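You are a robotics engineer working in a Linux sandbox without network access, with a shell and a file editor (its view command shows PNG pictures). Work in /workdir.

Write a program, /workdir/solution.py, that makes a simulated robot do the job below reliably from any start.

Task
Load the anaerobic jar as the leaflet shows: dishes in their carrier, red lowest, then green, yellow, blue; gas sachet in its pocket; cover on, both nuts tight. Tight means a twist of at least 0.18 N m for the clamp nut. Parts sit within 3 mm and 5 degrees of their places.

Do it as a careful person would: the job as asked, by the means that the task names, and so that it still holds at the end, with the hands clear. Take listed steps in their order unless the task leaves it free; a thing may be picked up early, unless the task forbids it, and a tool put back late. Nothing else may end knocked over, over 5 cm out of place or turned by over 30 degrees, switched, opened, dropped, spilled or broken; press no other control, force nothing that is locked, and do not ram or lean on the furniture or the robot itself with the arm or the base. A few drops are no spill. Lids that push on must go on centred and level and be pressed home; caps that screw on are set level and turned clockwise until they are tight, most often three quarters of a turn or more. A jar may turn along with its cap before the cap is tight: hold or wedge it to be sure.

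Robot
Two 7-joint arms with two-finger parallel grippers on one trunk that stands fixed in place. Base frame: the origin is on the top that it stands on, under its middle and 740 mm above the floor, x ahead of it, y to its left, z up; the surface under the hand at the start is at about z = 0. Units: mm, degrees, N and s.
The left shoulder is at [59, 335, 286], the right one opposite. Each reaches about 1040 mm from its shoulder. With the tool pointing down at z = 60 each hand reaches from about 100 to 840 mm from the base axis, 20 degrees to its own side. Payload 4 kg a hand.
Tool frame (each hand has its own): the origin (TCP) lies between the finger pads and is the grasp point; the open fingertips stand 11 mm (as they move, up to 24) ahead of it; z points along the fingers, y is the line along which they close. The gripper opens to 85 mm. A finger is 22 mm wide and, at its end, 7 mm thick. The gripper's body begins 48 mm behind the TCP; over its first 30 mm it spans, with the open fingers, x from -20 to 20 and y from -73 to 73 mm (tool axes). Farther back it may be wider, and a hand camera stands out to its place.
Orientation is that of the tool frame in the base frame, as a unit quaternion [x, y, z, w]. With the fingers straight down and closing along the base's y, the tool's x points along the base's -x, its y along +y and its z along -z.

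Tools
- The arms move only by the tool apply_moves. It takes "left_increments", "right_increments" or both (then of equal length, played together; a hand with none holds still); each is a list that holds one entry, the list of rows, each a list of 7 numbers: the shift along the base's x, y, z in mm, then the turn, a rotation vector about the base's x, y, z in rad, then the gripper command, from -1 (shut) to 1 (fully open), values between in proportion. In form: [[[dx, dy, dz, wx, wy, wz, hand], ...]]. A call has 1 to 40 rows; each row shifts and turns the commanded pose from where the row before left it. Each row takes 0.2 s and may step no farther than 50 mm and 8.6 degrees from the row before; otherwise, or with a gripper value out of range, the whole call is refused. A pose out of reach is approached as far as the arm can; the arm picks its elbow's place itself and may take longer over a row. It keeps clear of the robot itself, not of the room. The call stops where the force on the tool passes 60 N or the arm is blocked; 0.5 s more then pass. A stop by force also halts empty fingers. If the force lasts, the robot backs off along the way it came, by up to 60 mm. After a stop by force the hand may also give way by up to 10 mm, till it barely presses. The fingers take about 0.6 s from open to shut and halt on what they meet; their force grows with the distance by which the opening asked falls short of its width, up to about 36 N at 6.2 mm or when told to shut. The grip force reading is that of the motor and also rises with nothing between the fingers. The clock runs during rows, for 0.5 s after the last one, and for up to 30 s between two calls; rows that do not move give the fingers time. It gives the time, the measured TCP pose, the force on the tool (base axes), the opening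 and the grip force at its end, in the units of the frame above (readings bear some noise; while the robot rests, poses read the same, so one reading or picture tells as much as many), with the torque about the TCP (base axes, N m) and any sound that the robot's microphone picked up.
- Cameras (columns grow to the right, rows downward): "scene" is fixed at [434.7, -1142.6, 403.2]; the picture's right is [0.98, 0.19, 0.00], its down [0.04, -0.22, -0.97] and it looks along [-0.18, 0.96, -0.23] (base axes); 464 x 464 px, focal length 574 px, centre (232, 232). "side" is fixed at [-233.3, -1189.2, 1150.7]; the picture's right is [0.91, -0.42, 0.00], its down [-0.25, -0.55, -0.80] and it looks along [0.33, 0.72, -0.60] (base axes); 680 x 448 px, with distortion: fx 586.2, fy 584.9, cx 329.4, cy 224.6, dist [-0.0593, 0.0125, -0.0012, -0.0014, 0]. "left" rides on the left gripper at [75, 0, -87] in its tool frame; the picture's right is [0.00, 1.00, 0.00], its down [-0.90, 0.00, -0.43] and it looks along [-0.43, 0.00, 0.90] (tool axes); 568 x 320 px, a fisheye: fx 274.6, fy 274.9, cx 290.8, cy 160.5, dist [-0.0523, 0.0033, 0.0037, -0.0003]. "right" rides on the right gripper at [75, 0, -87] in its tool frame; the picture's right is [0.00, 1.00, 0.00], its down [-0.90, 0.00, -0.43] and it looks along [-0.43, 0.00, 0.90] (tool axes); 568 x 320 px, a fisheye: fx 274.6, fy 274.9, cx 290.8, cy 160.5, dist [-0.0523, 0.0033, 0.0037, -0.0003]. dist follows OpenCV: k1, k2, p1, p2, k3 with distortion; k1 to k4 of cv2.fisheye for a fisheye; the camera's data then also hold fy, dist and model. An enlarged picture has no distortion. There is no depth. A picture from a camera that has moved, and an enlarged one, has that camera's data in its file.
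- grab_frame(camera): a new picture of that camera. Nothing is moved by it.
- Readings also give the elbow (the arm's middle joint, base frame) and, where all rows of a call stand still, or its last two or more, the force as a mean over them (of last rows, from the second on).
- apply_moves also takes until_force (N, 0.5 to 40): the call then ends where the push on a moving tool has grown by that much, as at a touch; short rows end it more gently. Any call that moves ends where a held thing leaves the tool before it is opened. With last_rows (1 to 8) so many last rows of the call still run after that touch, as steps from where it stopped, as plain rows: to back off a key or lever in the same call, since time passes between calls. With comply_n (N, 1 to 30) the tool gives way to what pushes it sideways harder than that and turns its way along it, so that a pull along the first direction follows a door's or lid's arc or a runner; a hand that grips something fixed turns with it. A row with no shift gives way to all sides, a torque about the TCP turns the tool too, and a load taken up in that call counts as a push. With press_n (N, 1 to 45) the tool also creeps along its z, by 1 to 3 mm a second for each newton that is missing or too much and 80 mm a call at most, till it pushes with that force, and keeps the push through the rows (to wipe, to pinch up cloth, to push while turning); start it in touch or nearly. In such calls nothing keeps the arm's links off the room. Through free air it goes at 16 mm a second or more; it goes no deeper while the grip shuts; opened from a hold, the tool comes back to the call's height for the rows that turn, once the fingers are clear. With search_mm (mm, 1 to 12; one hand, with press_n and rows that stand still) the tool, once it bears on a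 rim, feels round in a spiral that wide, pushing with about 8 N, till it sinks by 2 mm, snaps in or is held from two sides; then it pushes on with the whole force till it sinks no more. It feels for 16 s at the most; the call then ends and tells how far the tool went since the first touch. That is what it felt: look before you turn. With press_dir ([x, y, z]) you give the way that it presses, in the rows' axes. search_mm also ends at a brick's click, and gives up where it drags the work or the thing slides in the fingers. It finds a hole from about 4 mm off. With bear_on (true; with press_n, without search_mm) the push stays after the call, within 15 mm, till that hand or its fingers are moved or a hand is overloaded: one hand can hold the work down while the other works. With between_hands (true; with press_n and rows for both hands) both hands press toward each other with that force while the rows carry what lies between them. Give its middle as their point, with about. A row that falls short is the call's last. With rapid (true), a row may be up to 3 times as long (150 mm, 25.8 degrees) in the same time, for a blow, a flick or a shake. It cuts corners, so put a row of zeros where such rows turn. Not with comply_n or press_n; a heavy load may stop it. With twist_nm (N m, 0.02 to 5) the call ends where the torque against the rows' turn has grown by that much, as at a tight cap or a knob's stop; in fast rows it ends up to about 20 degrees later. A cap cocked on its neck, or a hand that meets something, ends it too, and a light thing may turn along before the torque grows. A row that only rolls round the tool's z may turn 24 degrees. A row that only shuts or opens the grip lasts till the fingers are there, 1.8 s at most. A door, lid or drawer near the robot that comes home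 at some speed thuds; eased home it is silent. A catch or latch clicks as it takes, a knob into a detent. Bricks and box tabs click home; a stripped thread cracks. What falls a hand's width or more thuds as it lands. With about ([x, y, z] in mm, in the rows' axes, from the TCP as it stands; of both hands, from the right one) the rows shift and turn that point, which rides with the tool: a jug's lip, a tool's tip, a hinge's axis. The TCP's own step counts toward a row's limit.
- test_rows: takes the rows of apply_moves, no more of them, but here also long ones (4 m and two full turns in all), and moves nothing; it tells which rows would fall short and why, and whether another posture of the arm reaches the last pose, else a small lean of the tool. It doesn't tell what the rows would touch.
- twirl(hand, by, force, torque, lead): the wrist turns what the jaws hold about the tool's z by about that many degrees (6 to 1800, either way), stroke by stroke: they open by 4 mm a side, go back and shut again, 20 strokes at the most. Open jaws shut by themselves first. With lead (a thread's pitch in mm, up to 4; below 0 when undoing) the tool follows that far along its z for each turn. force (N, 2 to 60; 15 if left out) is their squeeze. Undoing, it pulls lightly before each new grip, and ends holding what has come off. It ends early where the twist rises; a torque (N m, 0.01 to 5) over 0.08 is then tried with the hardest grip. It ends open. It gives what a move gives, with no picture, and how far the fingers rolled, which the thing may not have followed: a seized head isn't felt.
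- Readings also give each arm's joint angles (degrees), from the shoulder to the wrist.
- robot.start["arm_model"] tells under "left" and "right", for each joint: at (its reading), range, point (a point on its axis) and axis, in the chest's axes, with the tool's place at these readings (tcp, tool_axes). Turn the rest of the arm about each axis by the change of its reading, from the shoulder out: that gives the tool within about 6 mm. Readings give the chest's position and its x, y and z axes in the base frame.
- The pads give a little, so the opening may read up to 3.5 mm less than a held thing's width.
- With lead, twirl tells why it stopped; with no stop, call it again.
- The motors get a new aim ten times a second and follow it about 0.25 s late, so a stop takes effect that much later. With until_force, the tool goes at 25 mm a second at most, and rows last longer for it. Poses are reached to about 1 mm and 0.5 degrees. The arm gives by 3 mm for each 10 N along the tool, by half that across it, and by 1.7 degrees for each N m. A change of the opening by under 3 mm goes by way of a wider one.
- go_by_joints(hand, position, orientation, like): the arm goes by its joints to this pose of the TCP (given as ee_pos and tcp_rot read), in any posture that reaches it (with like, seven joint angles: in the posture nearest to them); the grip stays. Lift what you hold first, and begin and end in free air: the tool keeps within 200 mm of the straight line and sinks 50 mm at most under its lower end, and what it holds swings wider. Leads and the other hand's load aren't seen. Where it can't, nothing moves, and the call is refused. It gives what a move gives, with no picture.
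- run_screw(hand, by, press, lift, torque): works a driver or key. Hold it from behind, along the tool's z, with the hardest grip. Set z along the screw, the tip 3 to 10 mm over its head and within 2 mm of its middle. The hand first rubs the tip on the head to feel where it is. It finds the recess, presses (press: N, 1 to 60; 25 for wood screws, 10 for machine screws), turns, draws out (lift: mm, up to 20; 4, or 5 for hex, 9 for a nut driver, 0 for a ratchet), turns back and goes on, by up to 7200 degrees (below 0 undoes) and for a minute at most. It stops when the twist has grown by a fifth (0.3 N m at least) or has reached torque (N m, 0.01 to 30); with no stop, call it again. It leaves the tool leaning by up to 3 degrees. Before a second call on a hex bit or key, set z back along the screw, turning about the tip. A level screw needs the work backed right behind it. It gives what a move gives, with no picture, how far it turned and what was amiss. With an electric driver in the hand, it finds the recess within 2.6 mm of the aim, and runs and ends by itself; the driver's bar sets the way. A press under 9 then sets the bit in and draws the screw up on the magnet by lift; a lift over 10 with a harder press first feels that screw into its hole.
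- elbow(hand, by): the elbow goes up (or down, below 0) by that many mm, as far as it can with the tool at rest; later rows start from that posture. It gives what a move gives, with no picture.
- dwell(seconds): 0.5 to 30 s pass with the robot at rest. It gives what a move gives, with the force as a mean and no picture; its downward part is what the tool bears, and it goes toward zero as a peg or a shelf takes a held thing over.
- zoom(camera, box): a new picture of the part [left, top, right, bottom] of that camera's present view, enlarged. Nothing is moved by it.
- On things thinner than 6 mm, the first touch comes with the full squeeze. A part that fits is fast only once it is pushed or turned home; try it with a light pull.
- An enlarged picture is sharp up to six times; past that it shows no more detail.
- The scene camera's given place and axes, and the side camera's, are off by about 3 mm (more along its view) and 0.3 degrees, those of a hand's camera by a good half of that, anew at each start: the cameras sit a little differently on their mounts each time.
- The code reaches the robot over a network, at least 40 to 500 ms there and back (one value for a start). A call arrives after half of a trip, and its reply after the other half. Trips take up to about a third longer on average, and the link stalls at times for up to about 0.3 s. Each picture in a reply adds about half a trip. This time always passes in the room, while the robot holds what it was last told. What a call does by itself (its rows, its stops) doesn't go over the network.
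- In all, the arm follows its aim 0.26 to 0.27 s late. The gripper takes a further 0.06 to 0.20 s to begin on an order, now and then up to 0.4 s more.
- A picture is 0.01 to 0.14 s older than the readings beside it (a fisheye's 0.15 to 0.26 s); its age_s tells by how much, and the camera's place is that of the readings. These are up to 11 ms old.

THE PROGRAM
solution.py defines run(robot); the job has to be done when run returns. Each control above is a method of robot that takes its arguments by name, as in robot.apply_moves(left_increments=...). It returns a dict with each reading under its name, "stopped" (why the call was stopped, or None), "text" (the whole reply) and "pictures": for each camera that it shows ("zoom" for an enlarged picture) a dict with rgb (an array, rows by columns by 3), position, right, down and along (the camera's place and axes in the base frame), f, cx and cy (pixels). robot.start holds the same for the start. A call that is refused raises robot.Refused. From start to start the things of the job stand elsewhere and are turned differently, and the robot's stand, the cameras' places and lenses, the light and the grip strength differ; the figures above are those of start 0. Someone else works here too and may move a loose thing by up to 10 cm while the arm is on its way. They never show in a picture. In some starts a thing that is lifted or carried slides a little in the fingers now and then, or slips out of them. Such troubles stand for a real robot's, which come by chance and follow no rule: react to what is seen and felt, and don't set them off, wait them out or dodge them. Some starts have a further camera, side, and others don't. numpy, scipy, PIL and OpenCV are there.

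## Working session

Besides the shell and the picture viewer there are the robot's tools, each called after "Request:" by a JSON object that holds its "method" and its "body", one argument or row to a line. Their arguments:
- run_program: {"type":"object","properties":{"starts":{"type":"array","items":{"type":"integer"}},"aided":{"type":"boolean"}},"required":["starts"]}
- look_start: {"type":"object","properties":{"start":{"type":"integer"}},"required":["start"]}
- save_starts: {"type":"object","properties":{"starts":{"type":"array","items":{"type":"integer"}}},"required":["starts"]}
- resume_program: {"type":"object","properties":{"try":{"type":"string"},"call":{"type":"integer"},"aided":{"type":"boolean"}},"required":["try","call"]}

Start 0 reads:
time: 0.0
left_ee_pos: [377.6, 504.2, 316.9]
left_tcp_rot: [0.0, 1.0, 0.0, 0.0]
left_ft_force: [0.4, 0.5, -0.4]
left_wrist_torque: [0.03, 0.01, -0.02]
left_width: 85.4
left_grasp_force: 0.1
left_joint angles: [-6.9, 7.8, 25.6, 96.9, -3.5, 76.1, -146.9]
left_elbow: [117.8, 343.9, 700.9]
right_ee_pos: [375.9, 15.7, 334.9]
right_tcp_rot: [0.0, 1.0, 0.001, 0.0]
right_ft_force: [0.3, -0.2, -0.5]
right_wrist_torque: [0.0, 0.01, 0.01]
right_width: 85.2
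right_grasp_force: 0.1
right_joint angles: [47.9, 21.6, 0.7, 74.3, -0.3, 84.0, 132.8]
right_elbow: [170.2, -217.8, 677.8]
chest position: [-0.0, -0.0, 285.8]
chest axes: [[1.0, 0.0, 0.0], [0.0, 1.0, 0.0], [0.0, 0.0, 1.0]]
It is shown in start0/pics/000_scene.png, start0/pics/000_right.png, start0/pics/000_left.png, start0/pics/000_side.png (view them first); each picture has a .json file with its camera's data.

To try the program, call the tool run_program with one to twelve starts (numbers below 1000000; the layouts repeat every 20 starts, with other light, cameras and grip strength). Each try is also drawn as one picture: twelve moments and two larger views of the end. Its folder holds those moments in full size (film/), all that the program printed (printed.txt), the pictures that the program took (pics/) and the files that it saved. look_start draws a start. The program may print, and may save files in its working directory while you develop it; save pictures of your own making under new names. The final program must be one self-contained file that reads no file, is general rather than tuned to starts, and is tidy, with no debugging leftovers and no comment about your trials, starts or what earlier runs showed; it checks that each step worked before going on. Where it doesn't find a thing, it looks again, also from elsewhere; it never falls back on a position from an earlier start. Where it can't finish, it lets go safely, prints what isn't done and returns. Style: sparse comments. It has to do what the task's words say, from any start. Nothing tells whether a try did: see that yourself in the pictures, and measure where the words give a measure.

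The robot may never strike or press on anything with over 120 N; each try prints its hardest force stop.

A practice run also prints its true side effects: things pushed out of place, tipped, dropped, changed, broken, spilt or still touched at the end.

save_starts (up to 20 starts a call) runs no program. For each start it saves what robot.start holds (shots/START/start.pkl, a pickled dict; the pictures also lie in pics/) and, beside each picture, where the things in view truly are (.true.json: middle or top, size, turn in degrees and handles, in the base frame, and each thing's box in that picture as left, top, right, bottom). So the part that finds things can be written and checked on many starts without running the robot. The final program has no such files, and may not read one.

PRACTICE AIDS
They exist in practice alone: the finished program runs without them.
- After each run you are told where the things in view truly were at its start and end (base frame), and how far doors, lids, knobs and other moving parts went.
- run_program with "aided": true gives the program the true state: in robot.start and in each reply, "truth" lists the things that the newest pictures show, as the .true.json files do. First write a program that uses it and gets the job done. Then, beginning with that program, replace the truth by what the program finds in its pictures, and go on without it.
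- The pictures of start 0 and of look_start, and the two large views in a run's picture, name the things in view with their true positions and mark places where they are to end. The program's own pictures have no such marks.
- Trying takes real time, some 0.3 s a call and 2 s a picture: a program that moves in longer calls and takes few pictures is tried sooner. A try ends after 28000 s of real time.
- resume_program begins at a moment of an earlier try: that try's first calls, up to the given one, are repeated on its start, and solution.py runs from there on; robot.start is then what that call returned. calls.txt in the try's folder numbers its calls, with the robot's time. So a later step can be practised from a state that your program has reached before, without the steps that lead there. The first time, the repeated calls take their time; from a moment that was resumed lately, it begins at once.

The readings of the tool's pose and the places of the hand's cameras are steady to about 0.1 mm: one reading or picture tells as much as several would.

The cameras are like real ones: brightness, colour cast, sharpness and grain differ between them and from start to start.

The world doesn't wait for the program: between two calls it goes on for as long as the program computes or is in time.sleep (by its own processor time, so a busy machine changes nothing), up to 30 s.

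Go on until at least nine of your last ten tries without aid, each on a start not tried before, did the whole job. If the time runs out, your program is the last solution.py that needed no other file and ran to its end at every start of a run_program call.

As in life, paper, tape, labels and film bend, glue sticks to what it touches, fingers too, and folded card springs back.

```bash
cd /workdir; ls -laR . | head -50; nproc; free -g; python3 -c "import sys,cv2,scipy,numpy;print(sys.version,cv2.__version__,scipy.__version__,numpy.__version__)"; cat start0/pics/*.json
```

```text
.:
total 16
drwxr-xr-x  4 agent agent 4096 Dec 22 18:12 .
drwxr-xr-x 22 root  root  4096 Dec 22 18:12 ..
drwxr-xr-x  2 agent agent 4096 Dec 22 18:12 pics
drwxr-xr-x  3 agent agent 4096 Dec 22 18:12 start0

./pics:
total 8
drwxr-xr-x 2 agent agent 4096 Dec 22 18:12 .
drwxr-xr-x 4 agent agent 4096 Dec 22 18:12 ..

./start0:
total 12
drwxr-xr-x 3 agent agent 4096 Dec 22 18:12 .
drwxr-xr-x 4 agent agent 4096 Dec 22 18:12 ..
drwxr-xr-x 2 agent agent 4096 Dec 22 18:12 pics

./start0/pics:
total 1168
drwxr-xr-x 2 agent agent   4096 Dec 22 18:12 .
drwxr-xr-x 3 agent agent   4096 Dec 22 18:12 ..
-rw-r--r-- 1 agent agent    269 Jan  1  1970 000_left.json
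-rw-r--r-- 1 agent agent 223488 Jan  1  1970 000_left.png
-rw-r--r-- 1 agent agent    266 Jan  1  1970 000_right.json
-rw-r--r-- 1 agent agent 249760 Jan  1  1970 000_right.png
-rw-r--r-- 1 agent agent    195 Jan  1  1970 000_scene.json
-rw-r--r-- 1 agent agent 275582 Jan  1  1970 000_scene.png
-rw-r--r-- 1 agent agent    278 Jan  1  1970 000_side.json
-rw-r--r-- 1 agent agent 416469 Jan  1  1970 000_side.png
2
               total        used        free      shared  buff/cache   available
Mem:               3           0           3           0           0           3
Swap:              0           0           0
3.13.15 (main, Aug  5 2026, 12:25:43) [GCC 15.3.0] 4.12.0 1.16.1 2.3.5
{"position": [302.6, 504.0, 404.7], "right": [0.0001, 1.0, 0.0008], "down": [0.9024, -0.0004, 0.4309], "along": [0.4309, 0.0008, -0.9024], "f": 274.6, "cx": 290.8, "cy": 160.5, "fy": 274.9, "dist": [-0.0523, 0.0033, 0.0037, -0.0003], "model": "fisheye", "age_s": 0.194}{"position": [301.1, 15.4, 422.5], "right": [0.0003, 1.0, 0.002], "down": [0.9022, -0.0011, 0.4314], "along": [0.4314, 0.0017, -0.9022], "f": 274.6, "cx": 290.8, "cy": 160.5, "fy": 274.9, "dist": [-0.0523, 0.0033, 0.0037, -0.0003], "model": "fisheye", "age_s": 0.22}{"position": [434.7, -1142.6, 403.2], "right": [0.9826, 0.1858, 0.0], "down": [0.0419, -0.2217, -0.9742], "along": [-0.181, 0.9572, -0.2256], "f": 573.8, "cx": 232.0, "cy": 232.0, "age_s": 0.104}{"position": [-233.3, -1189.2, 1150.7], "right": [0.908, -0.4189, 0.0], "down": [-0.2531, -0.5487, -0.7968], "along": [0.3338, 0.7235, -0.6042], "f": 586.2, "cx": 329.4, "cy": 224.6, "fy": 584.9, "dist": [-0.0593, 0.0125, -0.0012, -0.0014, 0], "model": "radial", "age_s": 0.096}
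```

View /workdir/start0/pics/000_scene.png

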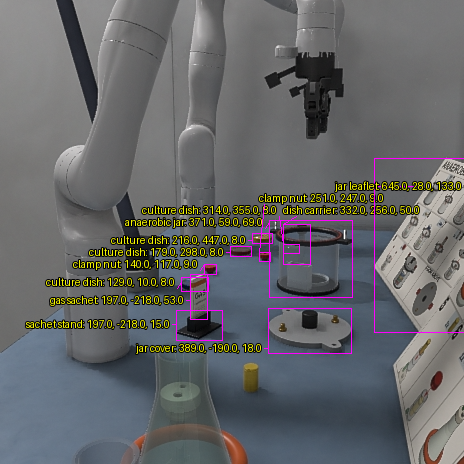

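View /workdir/start0/pics/000_side.png

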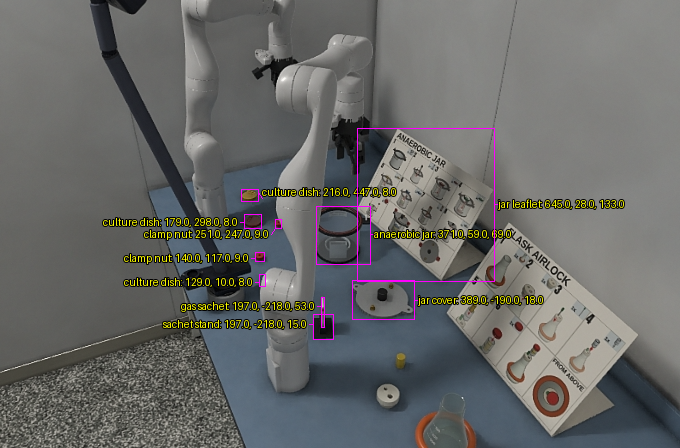

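View /workdir/start0/pics/000_right.png

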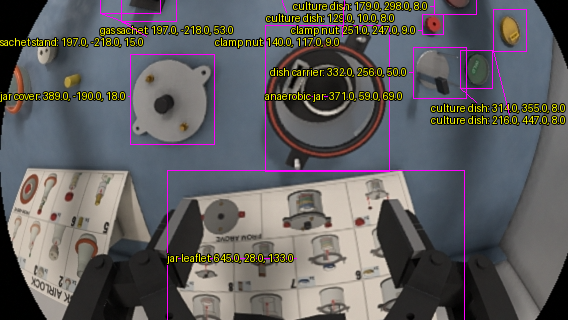

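View /workdir/start0/pics/000_left.png

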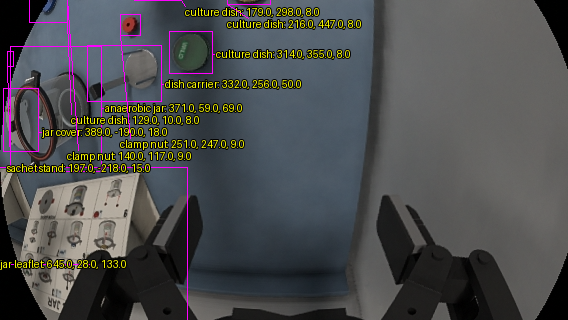

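Request:
{"method": "save_starts", "body": {
  "starts": [0,1,2,3,4,5,6,7,8,9,10,11,12,13,14,15,16,17,18,19]
}}

```text
shots/0: start.pkl, pics/000_scene.true.json, pics/000_right.true.json, pics/000_left.true.json, pics/000_side.true.json
shots/1: start.pkl, pics/000_scene.true.json, pics/000_right.true.json, pics/000_left.true.json, pics/000_side.true.json
shots/2: start.pkl, pics/000_scene.true.json, pics/000_right.true.json, pics/000_left.true.json, pics/000_side.true.json
shots/3: start.pkl, pics/000_scene.true.json, pics/000_right.true.json, pics/000_left.true.json, pics/000_side.true.json
shots/4: start.pkl, pics/000_scene.true.json, pics/000_right.true.json, pics/000_left.true.json, pics/000_side.true.json
shots/5: start.pkl, pics/000_scene.true.json, pics/000_right.true.json, pics/000_left.true.json, pics/000_side.true.json
shots/6: start.pkl, pics/000_scene.true.json, pics/000_right.true.json, pics/000_left.true.json, pics/000_side.true.json
shots/7: start.pkl, pics/000_scene.true.json, pics/000_right.true.json, pics/000_left.true.json, pics/000_side.true.json
shots/8: start.pkl, pics/000_scene.true.json, pics/000_right.true.json, pics/000_left.true.json, pics/000_side.true.json
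shots/9: start.pkl, pics/000_scene.true.json, pics/000_right.true.json, pics/000_left.true.json, pics/000_side.true.json
shots/10: start.pkl, pics/000_scene.true.json, pics/000_right.true.json, pics/000_left.true.json, pics/000_side.true.json
shots/11: start.pkl, pics/000_scene.true.json, pics/000_right.true.json, pics/000_left.true.json, pics/000_side.true.json
shots/12: start.pkl, pics/000_scene.true.json, pics/000_right.true.json, pics/000_left.true.json, pics/000_side.true.json
shots/13: start.pkl, pics/000_scene.true.json, pics/000_right.true.json, pics/000_left.true.json, pics/000_side.true.json
shots/14: start.pkl, pics/000_scene.true.json, pics/000_right.true.json, pics/000_left.true.json, pics/000_side.true.json
shots/15: start.pkl, pics/000_scene.true.json, pics/000_right.true.json, pics/000_left.true.json, pics/000_side.true.json
shots/16: start.pkl, pics/000_scene.true.json, pics/000_right.true.json, pics/000_left.true.json, pics/000_side.true.json
shots/17: start.pkl, pics/000_scene.true.json, pics/000_right.true.json, pics/000_left.true.json, pics/000_side.true.json
shots/18: start.pkl, pics/000_scene.true.json, pics/000_right.true.json, pics/000_left.true.json, pics/000_side.true.json
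shots/19: start.pkl, pics/000_scene.true.json, pics/000_right.true.json, pics/000_left.true.json, pics/000_side.true.json
```

```bash
cd /workdir; ls shots/0 shots/0/pics; cat shots/0/pics/000_right.true.json; echo; cat shots/0/pics/000_scene.true.json; python3 -c "
import pickle
s=pickle.load(open('shots/0/start.pkl','rb'))
for k,v in s.items():
    if k=='pictures':
        for c,p in v.items(): print(c,{a:(b.shape if a=='rgb' else b) for a,b in p.items()})
    else: print(k,':',v)
"
```

```text
shots/0:
pics
start.pkl

shots/0/pics:
000_left.json
000_left.png
000_left.true.json
000_right.json
000_right.png
000_right.true.json
000_scene.json
000_scene.png
000_scene.true.json
000_side.json
000_side.png
000_side.true.json
{"time_s": 0.0, "things": [{"name": "anaerobic jar", "centre": [371.0, 59.0, 69.0], "size": [188.0, 144.0, 138.0], "yaw": 155.0, "tilt": 0, "foot_top_z": [0.0, 138.0], "box": [265, 25, 389, 171]}, {"name": "dish carrier", "centre": [332.0, 256.0, 50.0], "size": [68.0, 75.0, 100.0], "yaw": -156.0, "tilt": 0, "foot_top_z": [0.0, 100.0], "box": [413, 47, 466, 98]}, {"name": "culture dish", "centre": [179.0, 298.0, 8.0], "size": [57.0, 57.0, 15.0], "yaw": -133.0, "tilt": 0, "foot_top_z": [0.0, 15.0], "box": [434, -29, 476, 14]}, {"name": "culture dish", "centre": [314.0, 355.0, 8.0], "size": [57.0, 57.0, 15.0], "yaw": -22.0, "tilt": 0, "foot_top_z": [0.0, 15.0], "box": [460, 50, 492, 88]}, {"name": "culture dish", "centre": [216.0, 447.0, 8.0], "size": [57.0, 57.0, 15.0], "yaw": 126.0, "tilt": 0, "foot_top_z": [0.0, 15.0], "box": [493, 9, 526, 51]}, {"name": "culture dish", "centre": [129.0, 10.0, 8.0], "size": [57.0, 57.0, 15.0], "yaw": -147.0, "tilt": 0, "foot_top_z": [0.0, 15.0], "box": [266, -76, 307, -43]}, {"name": "gas sachet", "centre": [197.0, -218.0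, 53.0], "size": [40.0, 8.0, 95.0], "yaw": -112.0, "tilt": 0, "foot_top_z": [5.0, 100.0], "box": [100, -30, 160, 13]}, {"name": "jar cover", "centre": [389.0, -190.0, 18.0], "size": [190.0, 144.0, 36.0], "yaw": -58.0, "tilt": 0, "foot_top_z": [0.0, 36.0], "box": [130, 54, 214, 144]}, {"name": "clamp nut", "centre": [251.0, 247.0, 9.0], "size": [26.0, 26.0, 17.0], "yaw": -98.0, "tilt": 0, "foot_top_z": [0.0, 17.0], "box": [422, 14, 443, 34]}, {"name": "clamp nut", "centre": [140.0, 117.0, 9.0], "size": [26.0, 26.0, 17.0], "yaw": 98.0, "tilt": 0, "foot_top_z": [0.0, 17.0], "box": [346, -61, 368, -42]}, {"name": "jar leaflet", "centre": [645.0, 28.0, 133.0], "size": [420.0, 193.0, 265.0], "yaw": -82.0, "tilt": 0, "foot_top_z": [0.0, 265.0], "box": [167, 170, 464, 344]}, {"name": "sachet stand", "centre": [197.0, -218.0, 15.0], "size": [70.0, 50.0, 30.0], "yaw": -112.0, "tilt": 0, "foot_top_z": [0.0, 30.0], "box": [121, -31, 176, 21]}]}
{"time_s": 0.0, "things": [{"name": "anaerobic jar", "centre": [371.0, 59.0, 69.0], "size": [188.0, 144.0, 138.0], "yaw": 155.0, "tilt": 0, "foot_top_z": [0.0, 138.0], "box": [269, 220, 352, 297]}, {"name": "dish carrier", "centre": [332.0, 256.0, 50.0], "size": [68.0, 75.0, 100.0], "yaw": -156.0, "tilt": 0, "foot_top_z": [0.0, 100.0], "box": [283, 224, 310, 264]}, {"name": "culture dish", "centre": [179.0, 298.0, 8.0], "size": [57.0, 57.0, 15.0], "yaw": -133.0, "tilt": 0, "foot_top_z": [0.0, 15.0], "box": [230, 246, 251, 256]}, {"name": "culture dish", "centre": [314.0, 355.0, 8.0], "size": [57.0, 57.0, 15.0], "yaw": -22.0, "tilt": 0, "foot_top_z": [0.0, 15.0], "box": [283, 244, 299, 253]}, {"name": "culture dish", "centre": [216.0, 447.0, 8.0], "size": [57.0, 57.0, 15.0], "yaw": 126.0, "tilt": 0, "foot_top_z": [0.0, 15.0], "box": [252, 233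, 272, 243]}, {"name": "culture dish", "centre": [129.0, 10.0, 8.0], "size": [57.0, 57.0, 15.0], "yaw": -147.0, "tilt": 0, "foot_top_z": [0.0, 15.0], "box": [181, 277, 208, 291]}, {"name": "gas sachet", "centre": [197.0, -218.0, 53.0], "size": [40.0, 8.0, 95.0], "yaw": -112.0, "tilt": 0, "foot_top_z": [5.0, 100.0], "box": [190, 274, 207, 319]}, {"name": "jar cover", "centre": [389.0, -190.0, 18.0], "size": [190.0, 144.0, 36.0], "yaw": -58.0, "tilt": 0, "foot_top_z": [0.0, 36.0], "box": [268, 308, 351, 353]}, {"name": "clamp nut", "centre": [251.0, 247.0, 9.0], "size": [26.0, 26.0, 17.0], "yaw": -98.0, "tilt": 0, "foot_top_z": [0.0, 17.0], "box": [259, 252, 270, 261]}, {"name": "clamp nut", "centre": [140.0, 117.0, 9.0], "size": [26.0, 26.0, 17.0], "yaw": 98.0, "tilt": 0, "foot_top_z": [0.0, 17.0], "box": [204, 264, 216, 274]}, {"name": "jar leaflet", "centre": [645.0, 28.0, 133.0], "size": [420.0, 193.0, 265.0], "yaw": -82.0, "tilt": 0, "foot_top_z": [0.0, 265.0], "box": [374, 158, 464, 332]}, {"name": "sachet stand", "centre": [197.0, -218.0, 15.0], "size": [70.0, 50.0, 30.0], "yaw": -112.0, "tilt": 0, "foot_top_z": [0.0, 30.0], "box": [176, 310, 222, 340]}]}stopped : None
text : time: 0.0
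left_ee_pos: [377.6, 504.2, 316.9]
left_tcp_rot: [0.0, 1.0, 0.0, 0.0]
left_ft_force: [0.4, 0.5, -0.4]
left_wrist_torque: [0.03, 0.01, -0.02]
left_width: 85.4
left_grasp_force: 0.1
left_joint angles: [-6.9, 7.8, 25.6, 96.9, -3.5, 76.1, -146.9]
left_elbow: [117.8, 343.9, 700.9]
right_ee_pos: [375.9, 15.7, 334.9]
right_tcp_rot: [0.0, 1.0, 0.001, 0.0]
right_ft_force: [0.3, -0.2, -0.5]
right_wrist_torque: [0.0, 0.01, 0.01]
right_width: 85.2
right_grasp_force: 0.1
right_joint angles: [47.9, 21.6, 0.7, 74.3, -0.3, 84.0, 132.8]
right_elbow: [170.2, -217.8, 677.8]
chest position: [-0.0, -0.0, 285.8]
chest axes: [[1.0, 0.0, 0.0], [0.0, 1.0, 0.0], [0.0, 0.0, 1.0]]
time : 0.0
left_ee_pos : [377.6, 504.2, 316.9]
left_tcp_rot : [0.0, 1.0, 0.0, 0.0]
left_ft_force : [0.4, 0.5, -0.4]
left_wrist_torque : [0.03, 0.01, -0.02]
left_width : 85.4
left_grasp_force : 0.1
left_joint angles : [-6.9, 7.8, 25.6, 96.9, -3.5, 76.1, -146.9]
left_elbow : [117.8, 343.9, 700.9]
right_ee_pos : [375.9, 15.7, 334.9]
right_tcp_rot : [0.0, 1.0, 0.001, 0.0]
right_ft_force : [0.3, -0.2, -0.5]
right_wrist_torque : [0.0, 0.01, 0.01]
right_width : 85.2
right_grasp_force : 0.1
right_joint angles : [47.9, 21.6, 0.7, 74.3, -0.3, 84.0, 132.8]
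right_elbow : [170.2, -217.8, 677.8]
chest position : [-0.0, -0.0, 285.8]
chest axes : [[1.0, 0.0, 0.0], [0.0, 1.0, 0.0], [0.0, 0.0, 1.0]]
scene {'position': array([  434.7, -1142.6,   403.2]), 'right': array([0.9826, 0.1858, 0.    ]), 'down': array([ 0.0419, -0.2217, -0.9742]), 'along': array([-0.181 ,  0.9572, -0.2256]), 'f': 573.8, 'cx': 232.0, 'cy': 232.0, 'age_s': 0.104, 'rgb': (464, 464, 3)}
right {'position': array([301.1,  15.4, 422.5]), 'right': array([3.e-04, 1.e+00, 2.e-03]), 'down': array([ 0.9022, -0.0011,  0.4314]), 'along': array([ 0.4314,  0.0017, -0.9022]), 'f': 274.6, 'cx': 290.8, 'cy': 160.5, 'fy': 274.9, 'dist': array([-0.0523,  0.0033,  0.0037, -0.0003]), 'model': 'fisheye', 'age_s': 0.22, 'rgb': (320, 568, 3)}
left {'position': array([302.6, 504. , 404.7]), 'right': array([1.e-04, 1.e+00, 8.e-04]), 'down': array([ 9.024e-01, -4.000e-04,  4.309e-01]), 'along': array([ 4.309e-01,  8.000e-04, -9.024e-01]), 'f': 274.6, 'cx': 290.8, 'cy': 160.5, 'fy': 274.9, 'dist': array([-0.0523,  0.0033,  0.0037, -0.0003]), 'model': 'fisheye', 'age_s': 0.194, 'rgb': (320, 568, 3)}
side {'position': array([ -233.3, -1189.2,  1150.7]), 'right': array([ 0.908 , -0.4189,  0.    ]), 'down': array([-0.2531, -0.5487, -0.7968]), 'along': array([ 0.3338,  0.7235, -0.6042]), 'f': 586.2, 'cx': 329.4, 'cy': 224.6, 'fy': 584.9, 'dist': array([-0.0593,  0.0125, -0.0012, -0.0014,  0.    ]), 'model': 'radial', 'age_s': 0.096, 'rgb': (448, 680, 3)}
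arm_model : {'left': {'at': [-6.94, 7.78, 25.57, 96.9, -3.46, 76.1, -146.87], 'range': [[-175.0, 175.0], [-126.0, 126.0], [-175.0, 175.0], [2.0, 145.0], [-175.0, 175.0], [-117.0, 117.0], [-175.0, 175.0]], 'point': [[60.0, 330.0, -128.3], [59.4, 335.3, 0.0], [86.9, 345.1, 208.5], [118.6, 343.2, 416.5], [291.4, 448.4, 366.1], [377.6, 504.4, 340.6], [377.7, 504.3, 173.2]], 'axis': [[0.0, 0.0, -1.0], [-0.1208, 0.9927, 0.0], [0.1344, 0.0164, 0.9908], [-0.5335, 0.8438, 0.0585], [0.8129, 0.5305, -0.2403], [-0.5466, 0.8374, -0.0001], [0.0, -0.0002, -1.0]], 'slides': [False, False, False, False, False, False, False], 'tcp': [377.7, 504.2, 31.1], 'tool_axes': [[-1.0, 0.0, 0.0], [0.0, 1.0, -0.0002], [0.0, -0.0002, -1.0]]}, 'right': {'at': [47.88, 21.64, 0.72, 74.26, -0.28, 84.03, 132.81], 'range': [[-175.0, 175.0], [-126.0, 126.0], [-175.0, 175.0], [2.0, 145.0], [-175.0, 175.0], [-117.0, 117.0], [-175.0, 175.0]], 'point': [[60.0, -330.0, -128.3], [64.0, -333.6, 0.0], [120.8, -280.3, 195.6], [168.1, -218.4, 391.1], [304.4, -62.1, 369.6], [375.9, 15.4, 358.7], [375.8, 15.6, 191.3]], 'axis': [[0.0, 0.0, 1.0], [-0.7417, 0.6707, 0.0], [-0.2474, -0.2736, -0.9295], [-0.7338, 0.6794, -0.0047], [-0.6761, -0.7296, 0.1028], [-0.7335, 0.6797, 0.0002], [-0.0007, -0.001, 1.0]], 'slides': [False, False, False, False, False, False, False], 'tcp': [375.9, 15.8, 49.2], 'tool_axes': [[-1.0, 0.0002, -0.0007], [0.0002, 1.0, 0.001], [0.0007, 0.001, -1.0]]}}
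```

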